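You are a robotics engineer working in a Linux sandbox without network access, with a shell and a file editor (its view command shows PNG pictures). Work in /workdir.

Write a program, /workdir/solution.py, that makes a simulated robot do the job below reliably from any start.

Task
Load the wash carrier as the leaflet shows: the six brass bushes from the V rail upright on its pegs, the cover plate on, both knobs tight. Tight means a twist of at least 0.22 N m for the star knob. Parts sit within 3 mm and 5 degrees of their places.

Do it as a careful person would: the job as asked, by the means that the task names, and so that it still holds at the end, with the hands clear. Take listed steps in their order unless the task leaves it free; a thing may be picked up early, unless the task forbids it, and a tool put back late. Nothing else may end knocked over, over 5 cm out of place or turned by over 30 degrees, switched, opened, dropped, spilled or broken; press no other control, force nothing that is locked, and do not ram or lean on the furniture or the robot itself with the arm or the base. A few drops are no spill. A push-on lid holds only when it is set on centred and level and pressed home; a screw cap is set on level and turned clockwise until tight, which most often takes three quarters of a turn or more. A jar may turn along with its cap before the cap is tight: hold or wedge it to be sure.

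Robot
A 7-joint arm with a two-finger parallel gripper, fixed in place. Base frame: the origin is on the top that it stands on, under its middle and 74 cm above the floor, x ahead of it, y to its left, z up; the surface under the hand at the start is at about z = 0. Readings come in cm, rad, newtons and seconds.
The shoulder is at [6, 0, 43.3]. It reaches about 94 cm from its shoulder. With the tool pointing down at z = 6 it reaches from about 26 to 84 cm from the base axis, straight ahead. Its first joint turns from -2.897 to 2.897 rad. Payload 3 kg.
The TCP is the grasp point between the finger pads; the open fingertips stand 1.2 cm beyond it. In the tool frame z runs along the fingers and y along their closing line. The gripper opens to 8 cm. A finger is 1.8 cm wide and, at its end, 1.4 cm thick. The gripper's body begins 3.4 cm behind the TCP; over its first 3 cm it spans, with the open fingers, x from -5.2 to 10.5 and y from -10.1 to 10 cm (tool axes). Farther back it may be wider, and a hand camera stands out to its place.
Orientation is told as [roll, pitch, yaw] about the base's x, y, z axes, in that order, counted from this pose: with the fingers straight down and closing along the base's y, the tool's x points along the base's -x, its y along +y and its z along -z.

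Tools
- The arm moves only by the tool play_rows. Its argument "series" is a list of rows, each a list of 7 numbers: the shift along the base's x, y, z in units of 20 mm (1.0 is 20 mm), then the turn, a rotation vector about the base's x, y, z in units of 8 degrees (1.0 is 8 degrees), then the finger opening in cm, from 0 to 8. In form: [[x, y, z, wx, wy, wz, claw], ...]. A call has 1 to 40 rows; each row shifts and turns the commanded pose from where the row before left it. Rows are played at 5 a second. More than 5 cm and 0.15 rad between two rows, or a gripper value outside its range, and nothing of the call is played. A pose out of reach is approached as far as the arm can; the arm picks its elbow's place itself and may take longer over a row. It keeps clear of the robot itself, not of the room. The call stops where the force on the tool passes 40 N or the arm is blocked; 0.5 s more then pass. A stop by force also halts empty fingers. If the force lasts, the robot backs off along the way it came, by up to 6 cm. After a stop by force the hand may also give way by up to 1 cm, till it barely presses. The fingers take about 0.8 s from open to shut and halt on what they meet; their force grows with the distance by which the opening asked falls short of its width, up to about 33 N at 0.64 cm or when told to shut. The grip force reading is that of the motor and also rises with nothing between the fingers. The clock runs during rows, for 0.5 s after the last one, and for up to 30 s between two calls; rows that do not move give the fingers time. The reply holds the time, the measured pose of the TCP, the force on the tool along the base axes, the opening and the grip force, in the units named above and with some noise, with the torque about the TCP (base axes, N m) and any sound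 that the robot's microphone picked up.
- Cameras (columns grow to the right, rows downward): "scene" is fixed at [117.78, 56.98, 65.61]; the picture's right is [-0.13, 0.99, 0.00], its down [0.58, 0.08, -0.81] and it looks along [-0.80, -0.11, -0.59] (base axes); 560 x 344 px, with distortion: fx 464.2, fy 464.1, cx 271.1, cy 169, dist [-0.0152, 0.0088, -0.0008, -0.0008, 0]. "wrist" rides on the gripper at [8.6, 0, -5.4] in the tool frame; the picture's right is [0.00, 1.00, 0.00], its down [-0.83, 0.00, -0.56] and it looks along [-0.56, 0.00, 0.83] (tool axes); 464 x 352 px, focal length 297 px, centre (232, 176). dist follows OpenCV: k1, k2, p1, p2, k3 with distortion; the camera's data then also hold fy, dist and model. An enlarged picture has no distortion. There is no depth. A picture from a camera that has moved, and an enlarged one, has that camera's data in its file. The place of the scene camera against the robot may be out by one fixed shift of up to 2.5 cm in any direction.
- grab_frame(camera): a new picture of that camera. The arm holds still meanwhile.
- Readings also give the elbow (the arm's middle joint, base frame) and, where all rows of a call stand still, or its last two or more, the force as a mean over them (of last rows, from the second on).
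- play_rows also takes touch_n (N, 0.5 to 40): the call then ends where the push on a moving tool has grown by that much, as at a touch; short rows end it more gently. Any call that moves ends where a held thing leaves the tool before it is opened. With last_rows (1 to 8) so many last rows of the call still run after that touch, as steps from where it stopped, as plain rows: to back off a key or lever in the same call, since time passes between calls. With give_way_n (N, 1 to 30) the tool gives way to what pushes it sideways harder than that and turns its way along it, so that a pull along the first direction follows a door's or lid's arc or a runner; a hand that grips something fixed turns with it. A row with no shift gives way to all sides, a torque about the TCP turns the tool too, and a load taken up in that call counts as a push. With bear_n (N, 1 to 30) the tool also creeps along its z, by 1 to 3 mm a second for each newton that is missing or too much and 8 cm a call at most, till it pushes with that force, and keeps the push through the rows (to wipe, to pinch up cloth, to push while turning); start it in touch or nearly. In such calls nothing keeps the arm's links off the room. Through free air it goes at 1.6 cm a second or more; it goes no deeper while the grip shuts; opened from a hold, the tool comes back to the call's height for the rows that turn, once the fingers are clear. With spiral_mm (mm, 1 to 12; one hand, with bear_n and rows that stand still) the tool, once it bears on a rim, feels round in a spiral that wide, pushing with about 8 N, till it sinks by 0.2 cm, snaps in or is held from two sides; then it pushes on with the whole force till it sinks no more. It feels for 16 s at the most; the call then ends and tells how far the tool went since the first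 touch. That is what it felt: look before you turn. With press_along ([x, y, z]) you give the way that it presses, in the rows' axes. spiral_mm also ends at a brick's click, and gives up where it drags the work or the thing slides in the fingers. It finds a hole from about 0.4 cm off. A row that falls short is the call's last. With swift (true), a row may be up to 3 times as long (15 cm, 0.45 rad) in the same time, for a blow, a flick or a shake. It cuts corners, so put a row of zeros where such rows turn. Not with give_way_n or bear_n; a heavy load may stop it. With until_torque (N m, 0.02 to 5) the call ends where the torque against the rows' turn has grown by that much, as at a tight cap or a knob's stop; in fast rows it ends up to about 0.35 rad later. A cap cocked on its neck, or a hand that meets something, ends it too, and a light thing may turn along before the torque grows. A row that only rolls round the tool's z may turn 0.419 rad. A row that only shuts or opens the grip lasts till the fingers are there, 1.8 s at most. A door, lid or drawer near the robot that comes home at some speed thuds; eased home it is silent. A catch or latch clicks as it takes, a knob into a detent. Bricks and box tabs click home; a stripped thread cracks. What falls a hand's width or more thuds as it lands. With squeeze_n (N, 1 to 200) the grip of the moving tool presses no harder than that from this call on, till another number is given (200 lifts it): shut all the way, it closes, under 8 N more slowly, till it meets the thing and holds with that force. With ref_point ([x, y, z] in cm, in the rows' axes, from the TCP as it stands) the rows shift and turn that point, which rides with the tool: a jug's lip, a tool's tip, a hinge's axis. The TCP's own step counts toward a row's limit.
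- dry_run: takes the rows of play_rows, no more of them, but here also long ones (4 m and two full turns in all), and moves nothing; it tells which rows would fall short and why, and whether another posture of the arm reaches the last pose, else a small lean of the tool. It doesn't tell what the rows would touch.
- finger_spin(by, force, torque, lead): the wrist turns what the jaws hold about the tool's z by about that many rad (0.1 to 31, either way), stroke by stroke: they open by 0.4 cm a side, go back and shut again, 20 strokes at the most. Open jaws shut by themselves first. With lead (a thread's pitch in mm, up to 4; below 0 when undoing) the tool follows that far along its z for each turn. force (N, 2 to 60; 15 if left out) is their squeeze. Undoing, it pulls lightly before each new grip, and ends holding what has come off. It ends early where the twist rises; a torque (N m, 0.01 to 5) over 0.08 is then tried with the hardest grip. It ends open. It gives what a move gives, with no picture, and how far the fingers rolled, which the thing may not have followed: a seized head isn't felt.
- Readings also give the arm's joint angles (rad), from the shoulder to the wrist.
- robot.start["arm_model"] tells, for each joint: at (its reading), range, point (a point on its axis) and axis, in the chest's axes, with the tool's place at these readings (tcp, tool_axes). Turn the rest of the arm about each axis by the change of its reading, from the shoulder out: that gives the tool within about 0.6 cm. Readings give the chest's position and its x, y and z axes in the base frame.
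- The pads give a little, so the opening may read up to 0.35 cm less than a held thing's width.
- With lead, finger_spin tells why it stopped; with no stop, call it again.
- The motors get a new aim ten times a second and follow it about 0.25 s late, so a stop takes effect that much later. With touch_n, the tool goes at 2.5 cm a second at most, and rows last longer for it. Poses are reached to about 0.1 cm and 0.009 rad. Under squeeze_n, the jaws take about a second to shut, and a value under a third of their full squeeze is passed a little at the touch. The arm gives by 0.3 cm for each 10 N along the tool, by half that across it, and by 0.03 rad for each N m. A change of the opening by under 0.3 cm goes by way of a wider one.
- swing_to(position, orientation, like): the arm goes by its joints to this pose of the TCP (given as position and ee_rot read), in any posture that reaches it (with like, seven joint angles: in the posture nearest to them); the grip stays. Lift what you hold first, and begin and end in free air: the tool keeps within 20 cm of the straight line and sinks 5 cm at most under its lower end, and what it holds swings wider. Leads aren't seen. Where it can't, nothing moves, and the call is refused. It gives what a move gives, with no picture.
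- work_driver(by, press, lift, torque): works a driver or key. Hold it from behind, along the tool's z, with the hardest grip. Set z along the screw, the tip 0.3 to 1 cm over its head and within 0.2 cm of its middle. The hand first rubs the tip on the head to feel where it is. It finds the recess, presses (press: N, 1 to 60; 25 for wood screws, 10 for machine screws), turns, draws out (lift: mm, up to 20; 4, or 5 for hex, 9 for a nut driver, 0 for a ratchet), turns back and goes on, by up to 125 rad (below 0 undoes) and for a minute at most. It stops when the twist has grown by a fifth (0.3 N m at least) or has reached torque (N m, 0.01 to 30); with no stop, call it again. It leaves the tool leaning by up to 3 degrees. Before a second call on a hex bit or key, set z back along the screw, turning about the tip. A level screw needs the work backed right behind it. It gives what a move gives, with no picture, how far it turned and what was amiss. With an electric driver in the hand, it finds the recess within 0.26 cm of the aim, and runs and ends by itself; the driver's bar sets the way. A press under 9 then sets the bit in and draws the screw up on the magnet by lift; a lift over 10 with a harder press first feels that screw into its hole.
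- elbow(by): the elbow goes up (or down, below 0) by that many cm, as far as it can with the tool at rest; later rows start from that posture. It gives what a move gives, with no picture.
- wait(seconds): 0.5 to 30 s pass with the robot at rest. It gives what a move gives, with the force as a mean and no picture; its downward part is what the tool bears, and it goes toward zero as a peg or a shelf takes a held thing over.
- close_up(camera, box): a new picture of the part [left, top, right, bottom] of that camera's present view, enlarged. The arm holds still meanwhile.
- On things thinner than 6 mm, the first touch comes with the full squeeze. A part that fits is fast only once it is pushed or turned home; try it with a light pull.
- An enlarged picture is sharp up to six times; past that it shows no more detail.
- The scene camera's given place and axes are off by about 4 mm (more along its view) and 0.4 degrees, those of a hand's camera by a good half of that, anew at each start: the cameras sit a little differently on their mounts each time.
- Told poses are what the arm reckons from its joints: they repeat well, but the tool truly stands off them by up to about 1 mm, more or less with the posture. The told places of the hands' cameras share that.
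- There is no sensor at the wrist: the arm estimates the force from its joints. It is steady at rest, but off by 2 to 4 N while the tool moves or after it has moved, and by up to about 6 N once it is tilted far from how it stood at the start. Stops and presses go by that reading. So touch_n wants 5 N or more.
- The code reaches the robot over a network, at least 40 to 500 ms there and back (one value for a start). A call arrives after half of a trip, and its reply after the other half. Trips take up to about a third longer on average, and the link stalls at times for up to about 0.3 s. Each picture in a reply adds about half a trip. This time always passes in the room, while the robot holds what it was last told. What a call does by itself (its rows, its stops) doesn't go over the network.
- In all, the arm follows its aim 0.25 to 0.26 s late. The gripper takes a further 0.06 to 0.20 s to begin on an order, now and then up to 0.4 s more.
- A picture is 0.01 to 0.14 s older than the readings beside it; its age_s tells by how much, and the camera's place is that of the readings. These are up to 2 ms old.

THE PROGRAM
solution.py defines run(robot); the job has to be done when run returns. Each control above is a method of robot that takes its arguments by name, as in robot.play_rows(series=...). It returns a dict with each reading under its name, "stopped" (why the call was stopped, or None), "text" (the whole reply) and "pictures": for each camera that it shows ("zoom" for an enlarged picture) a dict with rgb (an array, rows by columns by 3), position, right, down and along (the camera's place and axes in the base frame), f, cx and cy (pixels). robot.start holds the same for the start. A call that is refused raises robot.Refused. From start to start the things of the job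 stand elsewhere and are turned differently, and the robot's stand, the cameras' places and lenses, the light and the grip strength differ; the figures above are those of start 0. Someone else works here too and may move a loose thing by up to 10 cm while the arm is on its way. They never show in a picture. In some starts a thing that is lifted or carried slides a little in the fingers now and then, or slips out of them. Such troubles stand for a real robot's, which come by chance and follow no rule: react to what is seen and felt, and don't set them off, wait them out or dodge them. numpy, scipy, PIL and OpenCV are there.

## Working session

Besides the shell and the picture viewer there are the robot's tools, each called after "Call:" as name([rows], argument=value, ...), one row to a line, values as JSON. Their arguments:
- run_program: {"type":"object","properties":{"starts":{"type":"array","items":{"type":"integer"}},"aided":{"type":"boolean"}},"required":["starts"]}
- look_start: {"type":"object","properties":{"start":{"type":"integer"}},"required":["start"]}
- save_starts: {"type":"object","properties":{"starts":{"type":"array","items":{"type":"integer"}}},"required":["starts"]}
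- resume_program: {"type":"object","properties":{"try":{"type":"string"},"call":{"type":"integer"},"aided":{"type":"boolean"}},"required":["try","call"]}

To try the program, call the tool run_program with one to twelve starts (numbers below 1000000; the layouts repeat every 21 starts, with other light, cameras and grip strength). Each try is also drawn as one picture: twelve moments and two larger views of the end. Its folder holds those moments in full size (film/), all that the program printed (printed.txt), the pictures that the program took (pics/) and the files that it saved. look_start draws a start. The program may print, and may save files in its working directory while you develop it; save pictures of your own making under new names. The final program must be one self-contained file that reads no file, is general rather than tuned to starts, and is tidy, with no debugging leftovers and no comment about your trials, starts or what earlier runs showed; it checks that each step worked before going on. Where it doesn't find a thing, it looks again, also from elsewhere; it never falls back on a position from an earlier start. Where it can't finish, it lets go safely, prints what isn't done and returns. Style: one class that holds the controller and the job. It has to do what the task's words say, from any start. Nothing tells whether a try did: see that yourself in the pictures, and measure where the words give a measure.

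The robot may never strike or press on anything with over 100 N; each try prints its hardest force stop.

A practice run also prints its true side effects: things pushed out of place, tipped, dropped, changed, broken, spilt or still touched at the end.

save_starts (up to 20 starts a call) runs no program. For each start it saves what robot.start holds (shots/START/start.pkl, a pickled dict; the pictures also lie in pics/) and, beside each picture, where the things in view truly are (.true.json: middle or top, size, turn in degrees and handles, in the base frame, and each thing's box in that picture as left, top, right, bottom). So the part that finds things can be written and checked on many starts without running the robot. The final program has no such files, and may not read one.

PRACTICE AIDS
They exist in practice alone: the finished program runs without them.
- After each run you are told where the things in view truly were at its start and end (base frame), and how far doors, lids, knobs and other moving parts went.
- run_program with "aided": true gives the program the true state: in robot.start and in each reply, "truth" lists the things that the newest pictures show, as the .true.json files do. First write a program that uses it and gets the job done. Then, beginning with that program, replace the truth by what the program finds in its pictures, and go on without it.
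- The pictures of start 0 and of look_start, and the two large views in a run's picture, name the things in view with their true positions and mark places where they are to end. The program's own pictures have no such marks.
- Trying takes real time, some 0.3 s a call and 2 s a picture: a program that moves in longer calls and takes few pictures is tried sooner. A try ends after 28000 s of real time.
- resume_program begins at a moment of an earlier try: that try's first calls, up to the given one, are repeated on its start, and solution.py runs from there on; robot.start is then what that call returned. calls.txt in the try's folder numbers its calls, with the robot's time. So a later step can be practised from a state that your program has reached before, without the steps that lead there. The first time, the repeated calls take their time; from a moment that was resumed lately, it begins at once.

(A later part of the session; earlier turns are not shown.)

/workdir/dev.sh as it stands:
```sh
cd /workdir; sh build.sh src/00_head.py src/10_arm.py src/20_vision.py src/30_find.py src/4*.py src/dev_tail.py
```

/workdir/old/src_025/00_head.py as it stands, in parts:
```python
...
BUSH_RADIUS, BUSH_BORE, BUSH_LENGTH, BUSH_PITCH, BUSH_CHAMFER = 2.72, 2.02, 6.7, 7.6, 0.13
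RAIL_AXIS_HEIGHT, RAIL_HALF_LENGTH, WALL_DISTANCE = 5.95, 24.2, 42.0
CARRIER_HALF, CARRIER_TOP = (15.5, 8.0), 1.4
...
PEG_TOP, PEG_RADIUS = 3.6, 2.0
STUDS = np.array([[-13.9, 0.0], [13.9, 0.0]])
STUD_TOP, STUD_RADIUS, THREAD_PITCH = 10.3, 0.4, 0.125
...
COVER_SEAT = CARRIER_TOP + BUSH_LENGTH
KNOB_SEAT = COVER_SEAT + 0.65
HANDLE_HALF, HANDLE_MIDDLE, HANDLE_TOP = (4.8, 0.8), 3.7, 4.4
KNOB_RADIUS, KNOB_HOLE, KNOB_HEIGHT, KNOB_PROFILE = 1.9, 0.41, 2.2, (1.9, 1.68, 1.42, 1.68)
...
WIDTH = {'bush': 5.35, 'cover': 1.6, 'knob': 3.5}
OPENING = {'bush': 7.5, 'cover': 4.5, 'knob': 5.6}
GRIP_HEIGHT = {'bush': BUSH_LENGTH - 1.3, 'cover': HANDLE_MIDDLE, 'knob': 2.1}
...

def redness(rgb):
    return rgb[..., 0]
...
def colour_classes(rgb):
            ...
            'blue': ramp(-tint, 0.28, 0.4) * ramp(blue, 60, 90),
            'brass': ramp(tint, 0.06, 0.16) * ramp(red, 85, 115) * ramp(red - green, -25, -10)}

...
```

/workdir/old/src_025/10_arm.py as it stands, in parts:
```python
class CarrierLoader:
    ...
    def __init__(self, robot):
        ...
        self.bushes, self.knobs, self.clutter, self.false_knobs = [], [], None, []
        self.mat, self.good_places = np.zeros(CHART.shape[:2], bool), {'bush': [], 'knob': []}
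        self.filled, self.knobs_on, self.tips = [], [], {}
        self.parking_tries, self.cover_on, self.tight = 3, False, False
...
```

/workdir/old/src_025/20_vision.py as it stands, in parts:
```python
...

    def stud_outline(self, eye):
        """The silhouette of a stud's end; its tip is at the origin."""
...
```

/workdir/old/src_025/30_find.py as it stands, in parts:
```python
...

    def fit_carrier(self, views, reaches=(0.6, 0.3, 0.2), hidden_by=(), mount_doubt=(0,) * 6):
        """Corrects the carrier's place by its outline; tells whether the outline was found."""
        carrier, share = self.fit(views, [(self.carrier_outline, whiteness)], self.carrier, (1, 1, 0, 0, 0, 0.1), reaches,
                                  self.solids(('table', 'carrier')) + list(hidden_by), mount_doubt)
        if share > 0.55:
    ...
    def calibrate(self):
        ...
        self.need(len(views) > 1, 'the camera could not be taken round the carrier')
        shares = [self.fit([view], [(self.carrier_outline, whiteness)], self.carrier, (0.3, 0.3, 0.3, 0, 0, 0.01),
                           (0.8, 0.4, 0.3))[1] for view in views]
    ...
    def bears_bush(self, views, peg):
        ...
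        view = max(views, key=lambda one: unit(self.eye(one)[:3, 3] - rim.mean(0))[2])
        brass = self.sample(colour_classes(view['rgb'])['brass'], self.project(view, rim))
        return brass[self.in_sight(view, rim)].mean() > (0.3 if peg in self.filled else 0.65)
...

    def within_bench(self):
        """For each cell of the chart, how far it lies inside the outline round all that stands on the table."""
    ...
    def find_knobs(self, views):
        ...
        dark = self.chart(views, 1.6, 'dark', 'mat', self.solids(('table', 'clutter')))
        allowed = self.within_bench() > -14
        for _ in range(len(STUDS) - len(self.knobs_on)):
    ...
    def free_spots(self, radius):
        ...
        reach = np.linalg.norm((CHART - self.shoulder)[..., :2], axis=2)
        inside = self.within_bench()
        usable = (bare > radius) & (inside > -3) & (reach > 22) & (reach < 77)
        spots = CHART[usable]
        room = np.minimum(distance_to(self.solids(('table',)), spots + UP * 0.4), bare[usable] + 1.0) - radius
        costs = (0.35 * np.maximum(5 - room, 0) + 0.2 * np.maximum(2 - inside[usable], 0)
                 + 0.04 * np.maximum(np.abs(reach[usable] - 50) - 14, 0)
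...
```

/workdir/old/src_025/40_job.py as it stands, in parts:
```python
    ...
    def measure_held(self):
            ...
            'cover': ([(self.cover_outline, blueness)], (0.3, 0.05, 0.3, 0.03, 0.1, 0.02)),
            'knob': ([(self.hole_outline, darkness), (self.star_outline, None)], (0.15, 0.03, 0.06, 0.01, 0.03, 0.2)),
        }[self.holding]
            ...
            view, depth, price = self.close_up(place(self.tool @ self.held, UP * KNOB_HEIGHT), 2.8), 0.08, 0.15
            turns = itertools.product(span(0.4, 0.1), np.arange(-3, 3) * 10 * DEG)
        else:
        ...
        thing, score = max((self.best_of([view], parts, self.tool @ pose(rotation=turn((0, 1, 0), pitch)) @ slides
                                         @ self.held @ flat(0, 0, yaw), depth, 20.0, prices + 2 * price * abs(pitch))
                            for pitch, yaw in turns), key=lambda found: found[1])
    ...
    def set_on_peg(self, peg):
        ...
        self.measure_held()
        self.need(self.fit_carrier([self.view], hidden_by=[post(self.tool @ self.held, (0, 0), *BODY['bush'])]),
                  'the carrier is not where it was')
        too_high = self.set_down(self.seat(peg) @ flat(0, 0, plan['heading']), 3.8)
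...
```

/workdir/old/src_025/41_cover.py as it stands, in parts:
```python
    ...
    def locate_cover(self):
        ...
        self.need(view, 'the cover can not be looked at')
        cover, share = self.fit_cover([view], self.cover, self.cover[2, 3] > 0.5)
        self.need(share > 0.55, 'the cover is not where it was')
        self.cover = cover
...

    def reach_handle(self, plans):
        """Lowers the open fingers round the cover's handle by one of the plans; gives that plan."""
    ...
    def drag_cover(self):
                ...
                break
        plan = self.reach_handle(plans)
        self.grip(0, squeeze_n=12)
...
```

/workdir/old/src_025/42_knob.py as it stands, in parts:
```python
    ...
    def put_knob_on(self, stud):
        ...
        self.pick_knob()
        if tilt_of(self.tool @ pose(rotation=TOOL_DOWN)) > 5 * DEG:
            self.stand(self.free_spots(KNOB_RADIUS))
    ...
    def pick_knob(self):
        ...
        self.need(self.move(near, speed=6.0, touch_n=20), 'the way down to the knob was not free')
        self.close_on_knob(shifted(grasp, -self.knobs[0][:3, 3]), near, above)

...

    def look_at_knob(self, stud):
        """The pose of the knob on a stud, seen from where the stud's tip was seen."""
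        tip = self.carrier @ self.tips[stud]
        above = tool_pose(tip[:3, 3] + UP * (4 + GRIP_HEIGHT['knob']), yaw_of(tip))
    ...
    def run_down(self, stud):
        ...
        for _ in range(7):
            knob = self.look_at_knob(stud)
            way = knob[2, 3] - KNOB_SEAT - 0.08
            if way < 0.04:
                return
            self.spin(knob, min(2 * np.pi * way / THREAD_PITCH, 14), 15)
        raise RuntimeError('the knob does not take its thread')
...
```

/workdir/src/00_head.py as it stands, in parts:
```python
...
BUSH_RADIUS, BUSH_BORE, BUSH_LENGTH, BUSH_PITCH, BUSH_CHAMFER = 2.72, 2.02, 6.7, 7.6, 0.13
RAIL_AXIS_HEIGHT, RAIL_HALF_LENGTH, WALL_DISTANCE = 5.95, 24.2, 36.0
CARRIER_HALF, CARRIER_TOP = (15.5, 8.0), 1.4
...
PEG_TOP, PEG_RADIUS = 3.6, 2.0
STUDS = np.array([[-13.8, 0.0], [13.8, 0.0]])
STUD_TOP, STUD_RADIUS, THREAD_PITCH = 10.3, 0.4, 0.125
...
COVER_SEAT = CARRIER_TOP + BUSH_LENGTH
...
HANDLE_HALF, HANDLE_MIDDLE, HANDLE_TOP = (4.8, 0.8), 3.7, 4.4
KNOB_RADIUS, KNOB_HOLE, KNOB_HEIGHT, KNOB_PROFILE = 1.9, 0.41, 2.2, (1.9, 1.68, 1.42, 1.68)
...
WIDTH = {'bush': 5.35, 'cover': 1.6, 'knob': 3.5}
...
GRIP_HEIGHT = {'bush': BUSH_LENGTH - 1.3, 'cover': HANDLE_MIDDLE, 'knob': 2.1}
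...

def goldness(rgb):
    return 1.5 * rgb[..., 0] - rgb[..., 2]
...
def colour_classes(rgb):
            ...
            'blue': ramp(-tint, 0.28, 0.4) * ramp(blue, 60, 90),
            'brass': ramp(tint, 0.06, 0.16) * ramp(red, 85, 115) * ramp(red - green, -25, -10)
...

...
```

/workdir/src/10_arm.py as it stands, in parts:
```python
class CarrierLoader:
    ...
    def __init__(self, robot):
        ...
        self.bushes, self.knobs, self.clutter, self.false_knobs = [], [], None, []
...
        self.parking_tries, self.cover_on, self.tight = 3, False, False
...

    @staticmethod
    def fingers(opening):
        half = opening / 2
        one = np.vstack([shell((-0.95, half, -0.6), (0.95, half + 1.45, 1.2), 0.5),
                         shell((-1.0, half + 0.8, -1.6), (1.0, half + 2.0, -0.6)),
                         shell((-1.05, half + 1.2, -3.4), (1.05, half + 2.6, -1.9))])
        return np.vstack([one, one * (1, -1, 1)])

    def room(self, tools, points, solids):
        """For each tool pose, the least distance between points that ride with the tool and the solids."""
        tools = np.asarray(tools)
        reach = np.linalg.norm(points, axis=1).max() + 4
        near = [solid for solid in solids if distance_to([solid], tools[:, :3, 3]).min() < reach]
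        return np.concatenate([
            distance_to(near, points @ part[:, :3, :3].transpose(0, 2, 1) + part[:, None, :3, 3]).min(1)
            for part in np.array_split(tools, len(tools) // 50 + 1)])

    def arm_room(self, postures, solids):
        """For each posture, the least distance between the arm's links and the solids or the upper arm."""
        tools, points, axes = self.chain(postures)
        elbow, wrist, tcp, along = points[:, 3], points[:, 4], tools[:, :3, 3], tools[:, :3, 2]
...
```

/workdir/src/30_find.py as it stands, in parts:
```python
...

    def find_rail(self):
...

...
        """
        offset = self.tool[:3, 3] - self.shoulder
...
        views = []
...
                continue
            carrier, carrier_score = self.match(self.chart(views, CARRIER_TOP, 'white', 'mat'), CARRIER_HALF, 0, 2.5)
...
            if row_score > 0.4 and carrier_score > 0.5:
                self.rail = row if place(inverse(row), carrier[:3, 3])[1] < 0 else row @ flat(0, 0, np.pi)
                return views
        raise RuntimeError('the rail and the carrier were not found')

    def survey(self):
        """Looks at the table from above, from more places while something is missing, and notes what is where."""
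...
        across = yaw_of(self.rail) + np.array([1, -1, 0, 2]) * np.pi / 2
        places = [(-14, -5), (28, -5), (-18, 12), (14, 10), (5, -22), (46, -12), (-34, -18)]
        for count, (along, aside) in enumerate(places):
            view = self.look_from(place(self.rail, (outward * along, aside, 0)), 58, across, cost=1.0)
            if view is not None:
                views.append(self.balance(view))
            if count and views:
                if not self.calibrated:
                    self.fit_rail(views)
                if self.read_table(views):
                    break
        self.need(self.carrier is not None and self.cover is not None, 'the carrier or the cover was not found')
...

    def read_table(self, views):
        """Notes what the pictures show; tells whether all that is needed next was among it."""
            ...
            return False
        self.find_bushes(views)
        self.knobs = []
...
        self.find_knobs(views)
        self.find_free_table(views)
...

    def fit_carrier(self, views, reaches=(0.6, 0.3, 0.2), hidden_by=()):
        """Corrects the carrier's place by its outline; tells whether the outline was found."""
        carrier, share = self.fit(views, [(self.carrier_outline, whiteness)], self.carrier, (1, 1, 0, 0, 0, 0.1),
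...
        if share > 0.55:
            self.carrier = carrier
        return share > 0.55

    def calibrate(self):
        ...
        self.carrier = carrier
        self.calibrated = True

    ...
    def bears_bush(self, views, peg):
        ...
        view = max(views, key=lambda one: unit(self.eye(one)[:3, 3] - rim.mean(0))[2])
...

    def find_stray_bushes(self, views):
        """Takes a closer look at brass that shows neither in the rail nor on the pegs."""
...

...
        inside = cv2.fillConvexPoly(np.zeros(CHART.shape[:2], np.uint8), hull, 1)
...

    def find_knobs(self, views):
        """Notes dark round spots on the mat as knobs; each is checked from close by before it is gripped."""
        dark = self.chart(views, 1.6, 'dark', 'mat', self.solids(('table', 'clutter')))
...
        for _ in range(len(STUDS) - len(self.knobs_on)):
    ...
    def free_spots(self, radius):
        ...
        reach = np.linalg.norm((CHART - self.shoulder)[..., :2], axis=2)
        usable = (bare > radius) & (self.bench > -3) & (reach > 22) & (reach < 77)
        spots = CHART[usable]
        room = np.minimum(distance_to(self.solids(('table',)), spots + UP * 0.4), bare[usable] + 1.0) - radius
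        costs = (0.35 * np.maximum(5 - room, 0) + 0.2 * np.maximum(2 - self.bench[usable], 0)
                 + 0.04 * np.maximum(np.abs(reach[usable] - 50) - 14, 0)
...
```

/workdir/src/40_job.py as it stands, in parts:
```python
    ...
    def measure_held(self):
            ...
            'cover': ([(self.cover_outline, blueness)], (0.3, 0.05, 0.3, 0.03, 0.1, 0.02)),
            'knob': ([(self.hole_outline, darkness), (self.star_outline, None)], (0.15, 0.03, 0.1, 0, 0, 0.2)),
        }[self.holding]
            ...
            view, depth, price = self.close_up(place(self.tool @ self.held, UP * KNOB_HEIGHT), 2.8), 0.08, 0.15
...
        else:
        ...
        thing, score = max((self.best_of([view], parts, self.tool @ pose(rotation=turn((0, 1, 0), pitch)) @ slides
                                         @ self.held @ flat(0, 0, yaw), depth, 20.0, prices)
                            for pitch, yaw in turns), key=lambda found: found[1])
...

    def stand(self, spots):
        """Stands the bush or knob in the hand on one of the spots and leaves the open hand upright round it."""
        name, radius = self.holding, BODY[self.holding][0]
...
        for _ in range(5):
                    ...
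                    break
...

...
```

```bash
cd /workdir && cp -r src old/src_025 && python - <<'E'
import re
def sub(f,a,b,n=1):
    s=open(f).read(); assert s.count(a)>=1,(f,a); open(f,'w').write(s.replace(a,b) if n==0 else s.replace(a,b,n))
def cut(f,start,end,new=''):
    s=open(f).read(); i=s.index(start); j=s.index(end,i+1) if end else len(s); open(f,'w').write(s[:i]+new+s[j:])
H='src/00_head.py'
sub(H,'5.95, 24.2, 42.0','5.95, 24.2, 36.0')
sub(H,'[[-13.9, 0.0], [13.9, 0.0]]','[[-13.8, 0.0], [13.8, 0.0]]')
sub(H,'KNOB_SEAT = COVER_SEAT + 0.65\n','KNOB_SEAT, KNOB_START = COVER_SEAT + 0.65, STUD_TOP - 0.78\n')
sub(H,"OPENING = {'bush': 7.5, 'cover': 4.5, 'knob': 5.6}","OPENING = {'bush': 7.5, 'cover': 4.5, 'knob': 5.6, 'holes': 7.2}\nLEANS = np.array([0, 15, -15, 28, -30, -42]) * DEG")
sub(H,"ramp(red - green, -25, -10)}","ramp(red - green, -25, -10)\n            * ramp(green - blue, 10, 20)}")
cut(H,'def redness','def goldness')
A='src/10_arm.py'
sub(A,"""        self.mat, self.good_places = np.zeros(CHART.shape[:2], bool), {'bush': [], 'knob': []}
        self.filled, self.knobs_on, self.tips = [], [], {}""","""        self.mat, self.bench = np.zeros(CHART.shape[:2], bool), np.full(CHART.shape[:2], -99.0)
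        self.filled, self.knobs_on, self.stud_axes, self.good_places = [], [], {}, []""")
V='src/20_vision.py'
cut(V,'    def stud_outline','    @staticmethod\n    def hole_outline')
F='src/30_find.py'
cut(F,'    def find_rail','    def read_table','''    def find_rail(self):
        """Looks round from close to the robot for the carrier and the row of bushes beside it.

        The rail's y points away from the carrier.
        """
        offset = self.tool[:3, 3] - self.shoulder
        bearings = np.arctan2(offset[1], offset[0]) + np.array([0, -0.9, 0.9, -1.8, 1.8, -2.7, 2.7])
        views = []
        for bearing in bearings[np.abs(bearings) < 2.3]:
            around = flat(*self.shoulder[:2], bearing)
            options = [{'cost': 0.3 * (radius - 25), 'poses': [around @ tool_pose((radius, 0, 52), 0, -8 * DEG)]}
                       for radius in (25, 28, 31)]
            if self.go(self.plans(options, self.opening)):
                views.append(self.balance(self.picture()))
            if len(views) < 3:
                continue
            carrier, carrier_score = self.match(self.chart(views, CARRIER_TOP, 'white', 'mat'), CARRIER_HALF, 0, 2.5)
            row, row_score = self.match(self.chart(views, RAIL_AXIS_HEIGHT, 'brass'), (3 * BUSH_PITCH - 0.5, 2.4), 0, 3,
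                                        np.linalg.norm(CHART - carrier[:3, 3], axis=2) < 35)
            if row_score > 0.4 and carrier_score > 0.5:
                self.rail = row if place(inverse(row), carrier[:3, 3])[1] < 0 else row @ flat(0, 0, np.pi)
                return views
        raise RuntimeError('the rail and the carrier were not found')

    def survey(self):
        """Looks at the table from above, from more places while something is missing, and notes what is where."""
        self.move(shifted(self.tool, UP * max(0.0, min(42 - self.tool[2, 3], 10))), speed=15.0, touch_n=20)
        views = [] if self.calibrated else self.find_rail()
        outward = -np.sign(place(inverse(self.rail), self.shoulder)[0])
        across = yaw_of(self.rail) + np.array([1, -1, 0, 2]) * np.pi / 2
        places = [(-14, -5), (28, -5), (-18, 12), (14, 10), (5, -22), (46, -12), (-34, -18)]
        for count, (along, aside) in enumerate(places):
            view = self.look_from(place(self.rail, (outward * along, aside, 0)), 58, across, cost=1.0)
            if view is not None:
                views.append(self.balance(view))
            if count and views:
                if not self.calibrated:
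                    self.fit_rail(views)
                if self.read_table(views):
                    break
        self.need(self.carrier is not None and self.cover is not None, 'the carrier or the cover was not found')
        if not self.calibrated:
            self.calibrate()
            self.fit_rail(views)
            self.read_table(views)
        if self.cover_on:
            self.check_cover()

''')
sub(F,"""        self.find_bushes(views)
        self.find_knobs(views)""","""        self.find_bushes(views)
        self.knobs = []
        self.note_bench()
        self.find_knobs(views)""")
cut(F,'        shares = [self.fit([view]','        self.calibrated = True','''        carrier, share = self.fit(views, [(self.carrier_outline, whiteness)], self.carrier, (1, 1, 0, 0, 0, 0.1),
                                  (1.5, 0.8, 0.4, 0.2, 0.2), self.solids(('table', 'carrier')),
                                  (0.2, 0.2, 0.2, 0.004, 0.004, 0))
        self.need(share > 0.7, 'the carrier is not where it was')
        self.carrier = carrier
''')
sub(F,"hidden_by=(), mount_doubt=(0,) * 6):","hidden_by=()):")
sub(F,"""        carrier, share = self.fit(views, [(self.carrier_outline, whiteness)], self.carrier, (1, 1, 0, 0, 0, 0.1), reaches,
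                                  self.solids(('table', 'carrier')) + list(hidden_by), mount_doubt)""","""        carrier, share = self.fit(views, [(self.carrier_outline, whiteness)], self.carrier, (1, 1, 0, 0, 0, 0.1),
                                  reaches, self.solids(('table', 'carrier')) + list(hidden_by))""")
cut(F,"        brass = self.sample(colour_classes(view['rgb'])['brass'], self.project(view, rim))","    def find_stray_bushes","        return self.find_rim(view, self.seat(peg), 0.5) is not None\n\n")
cut(F,'    def within_bench','        dark = self.chart','''    def note_bench(self):
        """Notes for each cell of the chart how far it lies inside the outline round what has stood on the table."""
        feet = np.vstack([ring(10.0), *map(corners_of, self.solids(('table', 'clutter', 'stand')))])
        hull = cv2.convexHull(((feet - CHART[0, 0])[:, 1::-1] / CELL).round().astype(np.int32))
        inside = cv2.fillConvexPoly(np.zeros(CHART.shape[:2], np.uint8), hull, 1)
        inward, outward = (cv2.distanceTransform(mask, cv2.DIST_L2, 3) for mask in (inside, 1 - inside))
        self.bench = np.maximum(self.bench, CELL * (inward - outward))

    def find_knobs(self, views):
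        """Notes dark round spots on the mat as knobs; each is checked from close by before it is gripped."""
''')
sub(F,'allowed = self.within_bench() > -14','allowed = self.bench > -14')
sub(F,"""        inside = self.within_bench()
        usable = (bare > radius) & (inside > -3)""","""        usable = (bare > radius) & (self.bench > -3)""")
sub(F,'np.maximum(2 - inside[usable], 0)','np.maximum(2 - self.bench[usable], 0)')
J='src/40_job.py'
sub(J,"(0.15, 0.03, 0.06, 0.01, 0.03, 0.2)","(0.15, 0.03, 0.1, 0, 0, 0.2)")
sub(J,"turns = itertools.product(span(0.4, 0.1), np.arange(-3, 3) * 10 * DEG)","turns = itertools.product([0.0], np.arange(-3, 3) * 10 * DEG)")
sub(J,"depth, 20.0, prices + 2 * price * abs(pitch))","depth, 20.0, prices)")
cut(J,'    def stand(self','    # ------------------------------------------------------------------ the bushes','''    def stand(self, spots):
        """Stands the bush or knob in the hand on one of the spots and leaves the open hand upright round it."""
        name, radius = self.holding, BODY[self.holding][0]
        everywhere = [(spot, cost, heading) for spot, cost in spots for heading in np.arange(16) * np.pi / 8]
        for _ in range(5):
            for places in (self.good_places if name == 'bush' else [], everywhere):
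                plans = self.plans([self.standing_option(*one) for one in places], OPENING[name], ('table',))
                if plans and plans[0]['cost'] < 8:
                    break
            self.good_places = [plan['place'] for plan in plans[:16] if name == 'bush']
            plan = self.go(plans)
            self.need(plan, f'there is no place to stand the {name}')
            spot, before = plan['place'][0], self.held
            self.measure_held()
            if not self.is_bare(self.view if name == 'bush' else self.picture(), spot, radius):
                everywhere = [one for one in everywhere if np.linalg.norm(one[0] - spot) > 2 * radius + 2]
                self.good_places = []
            elif apart(before, self.held)[1] < 6 * DEG:
                break
        plan = self.standing_option(*plan['place'])
        self.need(self.set_down(plan['goal'], 2.5) < 0.7, f'something is in the way of standing the {name}')
        back, again = self.tool @ inverse(plan['poses'][1]) @ plan['poses'][2], plan['poses'][3]
        self.release(OPENING[name])
        (self.bushes if name == 'bush' else self.knobs).insert(0, flat(*spot, plan['place'][2], -BODY[name][1]))
        self.need(self.move(back, again), 'the hand did not come upright')

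''')
sub(J,"""        self.need(self.fit_carrier([self.view], hidden_by=[post(self.tool @ self.held, (0, 0), *BODY['bush'])]),
                  'the carrier is not where it was')""","""        self.need(self.fit_carrier([self.view], hidden_by=[post(self.tool @ self.held, (0, 0), *BODY['bush'])])
                  or any(self.find_rim(self.view, self.seat(other), 0.3) is not None for other in self.filled),
                  'the carrier is not where it was')""")
C='src/41_cover.py'
sub(C,"cover, share = self.fit_cover([view], self.cover, self.cover[2, 3] > 0.5)\n","cover, share = self.fit_cover([view], self.cover, self.cover[2, 3] > 0.5, (1.2, 0.8, 0.4, 0.2))\n")
cut(C,'    @staticmethod\n    def handle_grasps','    def cover_options','''    @staticmethod
    def handle_grasps():
        """Tool poses on the cover's handle, in the cover's axes, each with a cost."""
        return [(tool_pose((0, 0, HANDLE_MIDDLE), side, lean * DEG) @ pose((0, 0, -0.3)), 0.02 * abs(lean))
                for side in (0, np.pi) for lean in (0, 12, -12, 24, -24, -34)]

    @staticmethod
    def hole_grasps():
        """Tool poses with the fingertips in two neighbouring holes, in the cover's axes, each with a cost."""
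        grasps = []
        for one, other in itertools.permutations(PEGS, 2):
            if np.linalg.norm(other - one) < 9:
                pair = flat(*(one + other) / 2, np.arctan2(*(other - one)[::-1]) + np.pi / 2)
                for lean in LEANS:
                    corner = 0.9 * np.sin(lean)
                    tips = tool_pose((corner, 0, 0.15 + abs(corner)), 0, lean)
                    grasps.append((pair @ tips @ pose((0, 0, -1.2)), abs(lean)))
        return grasps

''')
cut(C,'    def reach_handle','    def check_bushes','''    def reach_cover(self, plans, opening):
        """Lowers the open fingers to the cover by one of the plans; gives that plan."""
        self.open_to(opening)
        plan = self.go(plans)
        self.need(plan, 'the cover is out of reach')
        cover, share = self.fit_cover([self.picture()], self.cover, self.cover[2, 3] > 0.5, (0.5, 0.3, 0.2))
        self.need(share > 0.5, 'the cover is not where it was')
        self.cover = cover
        self.need(self.lower(cover @ plan['grasp'], 2.5) < 0.4, 'the fingers met something on their way to the cover')
        return plan

    def drag_cover(self):
        """Slides the cover nearer with the fingertips in two of its holes."""
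        nearer = self.nearer_place()
        for share in (1.0, 0.5, 0.25):
            goal = between(self.cover, nearer, share)
            options = [{'cost': cost, 'grasp': grasp,
                        'poses': [shifted(self.cover @ grasp, UP * 5), self.cover @ grasp, goal @ grasp]}
                       for grasp, cost in self.hole_grasps()]
            plans = self.plans(options, OPENING['holes'], ('plate', 'table'))
            if plans:
                break
        plan = self.reach_cover(plans, OPENING['holes'])
        self.move(goal @ plan['grasp'], speed=2.5, spin=0.15, touch_n=25)
        self.cover = level(self.tool @ inverse(plan['grasp']))
        self.move(shifted(self.tool, UP * 7), speed=6.0)

''')
sub(C,"self.reach_handle(plans)","self.reach_cover(plans, OPENING['cover'])")
sub(C,"""            self.set_down(seat, 3.0)
            self.press_home(12, 3)
""","""            if self.set_down(seat, 3.0) > 0.3:
                self.press_home(12, 3)
""")
K='src/42_knob.py'
cut(K,"        if tilt_of(self.tool @ pose(rotation=TOOL_DOWN)) > 5 * DEG:","        self.start_knob(stud)")
cut(K,'    def knob_plans','    def locate_knob','''    def knob_plans(self):
        """Ways to grip the next knob with the fingertips just above the table, best upright and across its flats."""
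        options = []
        for side, lean in itertools.product(np.arange(24) * 15 * DEG, LEANS):
            height = 0.3 + 1.2 * np.cos(lean) + 0.9 * abs(np.sin(lean))
            grasp = self.knobs[0] @ tool_pose((0, 0, height), side, lean)
            near = shifted(grasp @ pose((0, 0, -3.0)), UP * 1.5)
            cost = 1.7 * abs(lean) + 0.5 * (lean != 0) + 1.5 * abs(wrap(side, np.pi / 3))
            options += [{'cost': cost, 'poses': [shifted(near, way * 9), near, grasp]}
                        for way in ([UP, -near[:3, 2]] if lean else [UP])]
        return self.plans(options, OPENING['knob'], ('knob', 'table'))

''')
cut(K,"        self.close_on_knob(shifted(grasp","    def spin(self",'''        view = self.close_up(place(self.knobs[0], (0, 0, KNOB_HEIGHT)), 3.4)
        knob = self.recognise_knob(view, self.knobs[0], 1.0)
        if knob is not None:
            grasp = shifted(grasp, knob[:3, 3] - self.knobs[0][:3, 3])
            self.move(grasp, speed=2.5, touch_n=TOUCH)
            if apart(self.tool, grasp)[0] < 0.5:
                self.take('knob', knob[:3, 3])
                self.knobs.pop(0)
        self.move(near, above, speed=6.0)
        self.need(self.holding, 'the knob could not be gripped')

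    def start_knob(self, stud):
        """Sets the knob in the hand on a stud, down to the start of the thread, lets go and checks that it stays."""
        starts = [self.carrier @ flat(*STUDS[stud], heading, KNOB_START) for heading in np.arange(16) * np.pi / 8]
        options = [{'cost': 0, 'start': start,
                    'poses': [shifted(start, UP * rise) @ inverse(self.held) for rise in (5, 0)]} for start in starts]
        plan = self.go(self.plans(options, OPENING['knob'], ('plate',)))
        self.need(plan, 'the stud is out of reach')
        for search_mm in (3, 5, 7):
            self.measure_held()
            if self.lower(plan['start'] @ inverse(self.held), 1.8, 0.55) > 0.35:
                self.press_home(10, search_mm)
            if abs((self.tool @ self.held)[2, 3] - KNOB_START) < 0.35:
                self.release(OPENING['knob'])
                self.move(shifted(self.tool, UP * 5))
                self.find_stud_axis(stud)
                self.knobs_on.append(stud)
                return
            self.move(shifted(self.tool, UP * 5))
        raise RuntimeError('the knob does not go onto its stud')

    def look_at_knob(self, axes, shifts):
        """Takes the open hand over a stud; gives the axis that suited it and the pose of the knob on the stud.

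        An axis is a level pose on the carrier, which also sets the hand's heading. The knob is sought by these shifts.
        """
        stroke = [tool_pose((0, 0, KNOB_SEAT + GRIP_HEIGHT['knob'] + rise), heading)
                  for rise, heading in ((5.5, 0), (0, 0), (0, -1.5))]
        options = [{'cost': 0, 'axis': axis, 'poses': list(self.carrier @ axis @ stroke)} for axis in axes]
        self.open_to(OPENING['knob'])
        plan = self.go(self.plans(options, self.opening, ('studs',)))
        self.need(plan, 'the stud is out of reach')
        knob = shifted(self.carrier @ plan['axis'], UP * KNOB_START)
        view = self.close_up(place(knob, UP * (KNOB_HEIGHT - 0.4)), 3.0)
        parts = [(self.hole_outline, darkness), (self.star_outline, None)]
        knob, score = self.best_of([view], parts, spread(knob, *shifts, [0], [0], np.arange(-6, 6) * 5 * DEG), 0.1, 30)
        self.need(score > 0.5, 'the knob does not show on its stud')
        doubt = [0.5 * np.ptp(values) for values in shifts] + [0, 0, 0.2]
        return plan['axis'], self.fit([view], parts, knob, doubt, (0.15, 0.08))[0]

    def find_stud_axis(self, stud):
        """Notes the stud's axis by the knob that has just been set on it, so that later looks give its height."""
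        axes = [flat(*STUDS[stud], heading) for heading in np.arange(16) * np.pi / 8]
        axis, knob = self.look_at_knob(axes, (span(0.48, 0.06), span(0.48, 0.06), [0]))
        self.stud_axes[stud] = flat(*place(inverse(self.carrier), knob[:3, 3])[:2], yaw_of(axis))

    def knob_on(self, stud):
        """The pose of the knob on a stud."""
        return self.look_at_knob([self.stud_axes[stud]], ([0], span(0.3, 0.06), span(0.72, 0.06) - 0.4))[1]

''')
sub(K,'self.look_at_knob(stud)','self.knob_on(stud)',0)
sub(K,"""            way = knob[2, 3] - KNOB_SEAT - 0.08
            if way < 0.04:""","""            way = knob[2, 3] - KNOB_SEAT - 0.13
            if way < 0.06:""")
sub(K,"THREAD_PITCH, 14), 15)","THREAD_PITCH, 16), 15)")
D='src/dev_tail.py'
sub(D,"""    def look_at_knob(self, stud):
        k = super().look_at_knob(stud)
        self.pr('knob on stud', stud, k""","""    def look_at_knob(self, axes, shifts):
        a, k = super().look_at_knob(axes, shifts)
        self.pr('knob on stud', a[:2, 3], k""")
sub(D,"""*self.true('cover', k[:3, 3]))
        return k""","""*self.true('cover', k[:3, 3]))
        return a, k""")
E
sh dev.sh && time python tmp/p.py
```

```text
0  | 60 [(1.6, 15, 1.5, 0.7)] | 59 [(2.4, 0, 1.3, -1.1)]  || | 34 [(3.3, 15, 1.9, -0.5)] | 4 [(5.9, 15, 0.2, -0.4)]  || [ 7.77 99.  ]
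1  | 12 [(3.6, 42, 0.5, -0.8)] | 26 [(3.6, 42, 0.5, -0.8)]  || | 47 [(2.0, 30, 1.3, 0.3)] | 16 [(3.6, 15, 1.2, -0.5)]  || [10.57 99.  ]
2  | 16 [(6.6, 15, 0.3, 1.5)] | 9 [(7.7, 15, 0.2, -2.3)]  || [ 9.35 99.  ]
3  | 44 [(2.1, 30, 2.2, 0.5)] | 5 [(3.8, 42, 0.6, 0.6)]  || | 13 [(5.4, 30, 0.6, 0.3)] | 0 []  || [ 9. 99.]
4  | 60 [(1.6, 30, 1.3, -0.3)] | 60 [(1.6, 30, 1.3, -0.3)]  || | 58 [(1.8, 30, 1.6, 1.0)] | 36 [(2.7, 42, 1.0, 1.0)]  || [12. 99.]
5  | 7 [(5.8, 42, 0.5, -0.8)] | 13 [(4.9, 42, 0.2, -0.6)]  || | 38 [(2.4, 42, 1.5, 0.3)] | 26 [(2.5, 30, 1.0, -0.3)]  || [ 9.6 99. ]
6  | 60 [(1.6, 15, 1.1, 0.9)] | 47 [(2.0, 42, 1.0, 0.8)]  || | 56 [(1.8, 30, 2.2, -0.9)] | 59 [(1.6, 30, 1.9, -0.2)]  || [12. 99.]
7  | 29 [(3.4, 30, 1.2, 1.1)] | 5 [(8.1, 0, 0.4, -2.3)]  || | 42 [(3.8, 30, 0.7, 1.0)] | 4 [(6.4, 15, 0.6, -2.2)]  || [ 9.26 99.  ]
8  | 58 [(1.6, 30, 1.3, 0.4)] | 52 [(2.1, 30, 2.0, 1.1)]  || | 60 [(1.6, 30, 2.2, 0.3)] | 60 [(1.6, 30, 2.2, 0.3)]  || [12. 99.]
9  | 60 [(1.8, 30, 2.0, 1.0)] | 51 [(1.8, 30, 1.6, 1.0)]  || | 37 [(2.8, 42, 1.5, -1.2)] | 47 [(2.8, 42, 1.5, -1.2)]  || [ 9.18 99.  ]
10  | 60 [(1.5, 15, 2.6, -0.6)] | 60 [(1.5, 15, 2.6, -0.6)]  || | 49 [(1.7, 30, 1.4, 0.4)] | 19 [(3.5, 30, 1.0, -0.4)]  || [11.08 99.  ]
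11  | 23 [(2.6, 30, 1.3, 0.4)] | 1 [(6.0, 0, 0.9, -2.4)]  || | 60 [(1.7, 15, 1.9, 0.9)] | 55 [(2.0, 42, 1.5, 0.7)]  || [ 8.28 99.  ]
12  | 47 [(2.5, 30, 1.2, 0.4)] | 34 [(3.3, 15, 2.6, 0.3)]  || | 2 [(5.1, 42, 0.6, -0.5)] | 2 [(3.3, 42, 1.0, -0.5)]  || [12.01 99.  ]
13  | 47 [(2.0, 30, 2.6, -0.6)] | 44 [(1.9, 30, 1.5, 0.6)]  || | 60 [(1.6, 30, 2.0, 0.6)] | 58 [(2.1, 15, 1.6, -0.8)]  || [ 9.31 99.  ]
14  | 51 [(2.2, 30, 2.0, 0.8)] | 43 [(4.9, 30, 0.7, -1.1)]  || | 43 [(2.0, 42, 1.5, 0.2)] | 36 [(2.1, 30, 1.7, 0.3)]  || [12.09 99.  ]
15  | 58 [(2.2, 15, 3.6, 0.4)] | 49 [(2.2, 15, 1.2, 0.4)]  || | 8 [(2.5, 42, 1.1, -0.4)] | 8 [(2.5, 42, 1.1, -0.4)]  || [12.01 99.  ]
16  | 10 [(2.5, 30, 0.7, 1.2)] | 14 [(3.2, 0, 1.2, 0.2)]  || | 5 [(7.2, 30, 0.2, 0.4)] | 0 []  || [ 6.07 99.  ]
17  | 60 [(2.3, 30, 1.9, -0.8)] | 39 [(3.8, 15, 0.8, 0.4)]  || [10.23 99.  ]
18  | 24 [(4.3, 15, 1.8, 2.3)] | 3 [(7.3, 15, 0.2, 2.3)]  || | 60 [(1.7, 15, 1.3, -0.5)] | 60 [(1.8, 30, 1.7, 0.9)]  || [ 8.8 99. ]
19  | 6 [(3.3, 15, 0.7, -0.5)] | 18 [(1.9, 0, 0.9, 0.7)]  || | 1 [(6.2, 30, 0.3, 0.5)] | 3 [(6.1, 42, 0.2, 0.6)]  || [ 7.14 99.  ]
real	1m22.927s
user	1m22.888s
sys	0m0.192s
```

```bash
cd /workdir && cat > tmp/q.py <<'E'
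import sys; sys.path.insert(0,'.'); sys.path.insert(0,'tmp')
from d import *
for i in range(20):
    m=setup(i); m.opening=5.6; m.knobs=[]; m.cover=m.carrier@pose((0,0,COVER_SEAT)); s=''
    m.joints=np.array([np.arctan2(m.carrier[1,3],m.carrier[0,3]-6),0.2,0,2.3,0,0.6,0.5])
    for stud in (0,1):
      m.knobs_on=[0]*stud
      for lean in np.array([28,-30,-42])*DEG:
        held=inverse(tool_pose((0,0,1.8),0,lean))
        starts=[m.carrier@flat(*STUDS[stud],h,KNOB_START) for h in np.arange(16)*np.pi/8]
        P=m.plans([{'cost':0,'poses':[shifted(a,UP*r)@inverse(held) for r in (5,0)]} for a in starts],5.6,('plate',))
        s+=' %d/%.1f'%(len(P),P[0]['cost'] if P else 99)
      stroke=[tool_pose((0,0,KNOB_SEAT+2.1+r),h) for r,h in ((5.5,0),(0,0),(0,-1.5))]
      P=m.plans([{'cost':0,'poses':list(m.carrier@flat(*STUDS[stud],h)@stroke)} for h in np.arange(16)*np.pi/8],5.6,('studs',))
      s+=' look %d/%.1f room %.1f |'%(len(P),P[0]['cost'] if P else 99,P[0]['room'] if P else 0)
    print(i,s)
E
python tmp/q.py & cat > tmp/q2.py <<'E'
import sys; sys.path.insert(0,'.'); sys.path.insert(0,'tmp')
from d import *
for i in range(20):
    m=setup(i)
    if m.cover is None: continue
    c0=m.cover; out=unit((c0[:3,3]-m.shoulder)*(1,1,0)); s=''
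    m.joints=np.array([np.arctan2(out[1],out[0]),0.6,0,1.5,0,0.9,0.5])
    for d in (0,3,6,9):
        m.cover=shifted(c0,out*d); r=np.hypot(*(m.cover[:2,3]-m.shoulder[:2]))
        if m.plans(m.cover_options(),4.5,('handle',)): s+=' | r%.0f lift'%r; continue
        try: goal=m.nearer_place()
        except RuntimeError: s+=' | r%.0f noroom'%r; continue
        P=m.plans([{'cost':c,'poses':[shifted(m.cover@g,UP*5),m.cover@g,goal@g]} for g,c in m.hole_grasps()],7.2,('plate','table'))
        dist=apart(m.cover,goal); m.cover=goal
        s+=' | r%.0f by %.0f,%.0f n%d %s %s'%(r,dist[0],dist[1]/DEG,len(P),'c%.1f l%.0f'%(P[0]['cost'],tilt_of(P[0]['poses'][1]@pose(rotation=TOOL_DOWN))/DEG) if P else '', len(m.plans(m.cover_options(),4.5,('handle',))))
    print('cover',i,s)
E
python tmp/q2.py > tmp/q2.out; wait; cat tmp/q2.out
```

```text
0  15/0.8 16/0.1 13/0.2 look 14/0.8 room 0.8 | 15/0.4 16/0.3 12/0.3 look 13/0.2 room 0.8 |
1  15/0.8 16/0.1 13/0.2 look 15/1.2 room 0.8 | 15/0.6 16/0.2 14/0.3 look 13/0.2 room 0.8 |
2  15/0.9 15/0.2 13/0.2 look 16/2.8 room 0.8 | 15/0.7 16/0.2 14/0.3 look 13/0.1 room 0.8 |
3  15/0.9 15/0.2 13/0.2 look 16/3.1 room 0.8 | 15/0.7 16/0.2 14/0.3 look 13/0.1 room 0.8 |
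4  15/0.8 16/0.2 13/0.2 look 14/1.0 room 0.8 | 15/0.6 16/0.2 14/0.3 look 14/0.1 room 0.8 |
5  15/0.8 16/0.1 13/0.2 look 14/1.0 room 0.8 | 15/0.6 16/0.3 14/0.3 look 13/0.2 room 0.8 |
6  15/0.8 16/0.1 13/0.2 look 14/0.9 room 0.8 | 15/0.6 16/0.3 13/0.3 look 13/0.2 room 0.8 |
7  15/0.9 16/0.2 12/0.2 look 13/5.6 room 0.8 | 15/0.7 16/0.2 14/0.3 look 14/0.1 room 0.8 |
8  15/0.8 16/0.1 13/0.2 look 15/0.9 room 0.8 | 15/0.5 16/0.3 13/0.4 look 13/0.2 room 0.8 |
9  15/0.8 16/0.1 13/0.2 look 15/1.2 room 0.8 | 15/0.6 16/0.2 14/0.3 look 13/0.2 room 0.8 |
10  15/0.9 16/0.2 13/0.2 look 16/2.0 room 0.8 | 15/0.7 16/0.2 14/0.3 look 13/0.1 room 0.8 |
11  15/0.9 16/0.1 13/0.2 look 16/1.5 room 0.8 | 15/0.6 16/0.2 14/0.3 look 13/0.2 room 0.8 |
12  15/0.8 16/0.1 13/0.2 look 14/1.2 room 0.8 | 15/0.6 16/0.3 14/0.3 look 13/0.2 room 0.8 |
13  15/0.8 16/0.2 13/0.2 look 14/1.2 room 0.8 | 15/0.6 16/0.2 14/0.3 look 14/0.1 room 0.8 |
14  15/0.9 16/0.1 12/0.2 look 16/1.4 room 0.8 | 15/0.7 16/0.3 14/0.3 look 13/0.1 room 0.8 |
15  15/0.8 16/0.1 12/0.2 look 15/0.9 room 0.8 | 15/0.7 16/0.3 14/0.3 look 13/0.2 room 0.8 |
16  13/1.2 13/0.4 10/0.2 look 3/5.0 room 0.8 | 15/0.7 16/0.2 14/0.3 look 13/0.1 room 0.8 |
17  15/0.8 16/0.1 13/0.2 look 14/1.1 room 0.8 | 15/0.6 16/0.3 14/0.3 look 13/0.2 room 0.8 |
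18  15/0.9 16/0.2 12/0.2 look 16/3.1 room 0.8 | 15/0.7 16/0.2 14/0.3 look 14/0.1 room 0.8 |
19  14/1.1 15/0.3 10/0.2 look 4/5.2 room 0.8 | 15/0.7 16/0.2 14/0.2 look 14/0.1 room 0.8 |
cover 0  | r83 by 11,9 n2 c1.4 l15 11 | r86 by 12,9 n2 c3.1 l30 11 | r89 by 13,9 n0  8 | r92 by 14,17 n0  2
cover 1  | r79 lift | r82 lift | r85 by 3,0 n6 c0.5 l15 5 | r88 by 6,0 n4 c0.6 l15 5
cover 2  | r84 by 4,0 n7 c1.0 l15 6 | r87 by 8,0 n1 c4.2 l30 6 | r90 by 11,0 n0  6 | r93 by 13,0 n0  6
cover 3  | r83 lift | r86 by 4,0 n3 c0.6 l15 4 | r89 by 7,0 n2 c1.4 l15 4 | r92 by 10,0 n0  4
cover 4  | r84 by 12,0 n4 c1.0 l15 14 | r87 by 10,17 n0  14 | r90 by 10,26 n0  6 | r93 by 13,26 n0  0
cover 5  | r83 lift | r86 by 4,0 n3 c0.6 l15 3 | r89 by 7,0 n2 c1.0 l15 3 | r92 by 10,0 n0  3
cover 6  | r84 lift | r87 by 7,17 n2 c1.3 l15 4 | r90 by 9,17 n0  5 | r93 by 12,9 n0  4
cover 7  | r85 by 5,0 n8 c1.2 l30 6 | r88 by 8,0 n2 c2.1 l42 6 | r91 by 11,0 n0  6 | r94 by 14,0 n0  6
cover 8  | r84 by 2,0 n5 c1.0 l0 3 | r87 by 4,0 n3 c1.8 l15 3 | r90 by 8,0 n2 c2.4 l15 3 | r93 by 10,0 n0  3
cover 9  | r84 lift | r87 by 5,0 n3 c0.8 l15 4 | r90 by 8,0 n2 c1.6 l15 4 | r93 by 10,0 n0  4
cover 10  | r85 lift | r88 by 7,0 n4 c1.1 l15 5 | r91 by 10,0 n2 c3.7 l30 5 | r94 by 12,0 n0  5
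cover 11  | r84 by 8,26 n3 c3.9 l15 12 | r87 by 10,26 n0  12 | r90 by 14,9 n0  8 | r93 by 14,26 n0  2
cover 12  | r81 by 6,9 n11 c0.4 l0 14 | r84 by 10,0 n3 c1.7 l15 8 | r87 by 11,9 n2 c3.0 l28 11 | r90 by 10,26 n0  5
cover 13  | r84 by 8,0 n3 c1.0 l15 18 | r87 by 10,17 n1 c4.2 l28 14 | r90 by 10,26 n0  6 | r93 by 10,26 n0  0
cover 14  | r85 by 9,9 n3 c0.6 l15 5 | r88 by 10,9 n2 c2.5 l28 5 | r91 by 10,26 n0  5 | r94 by 11,26 n0  5
cover 15  | r85 by 3,9 n6 c1.6 l0 3 | r88 by 6,9 n2 c3.1 l15 3 | r91 by 9,0 n0  5 | r94 by 14,17 n0  5
cover 16  | r79 by 3,9 n8 c0.2 l0 15 | r82 by 6,9 n5 c0.6 l15 15 | r85 by 9,9 n5 c1.3 l15 15 | r88 by 10,26 n1 c4.7 l30 9
cover 17  | r83 by 4,0 n8 c0.8 l15 6 | r86 by 6,0 n3 c2.9 l15 6 | r89 by 9,0 n0  6 | r92 by 13,0 n0  6
cover 18  | r78 lift | r81 lift | r84 lift | r87 by 5,0 n5 c0.8 l15 5
cover 19  | r84 lift | r87 by 5,0 n4 c1.1 l15 4 | r90 by 9,0 n2 c2.1 l30 4 | r93 by 11,0 n0  4
```

```bash
cd /workdir
cat dev_main.py; sh dev.sh
```

```text
m.work()
```

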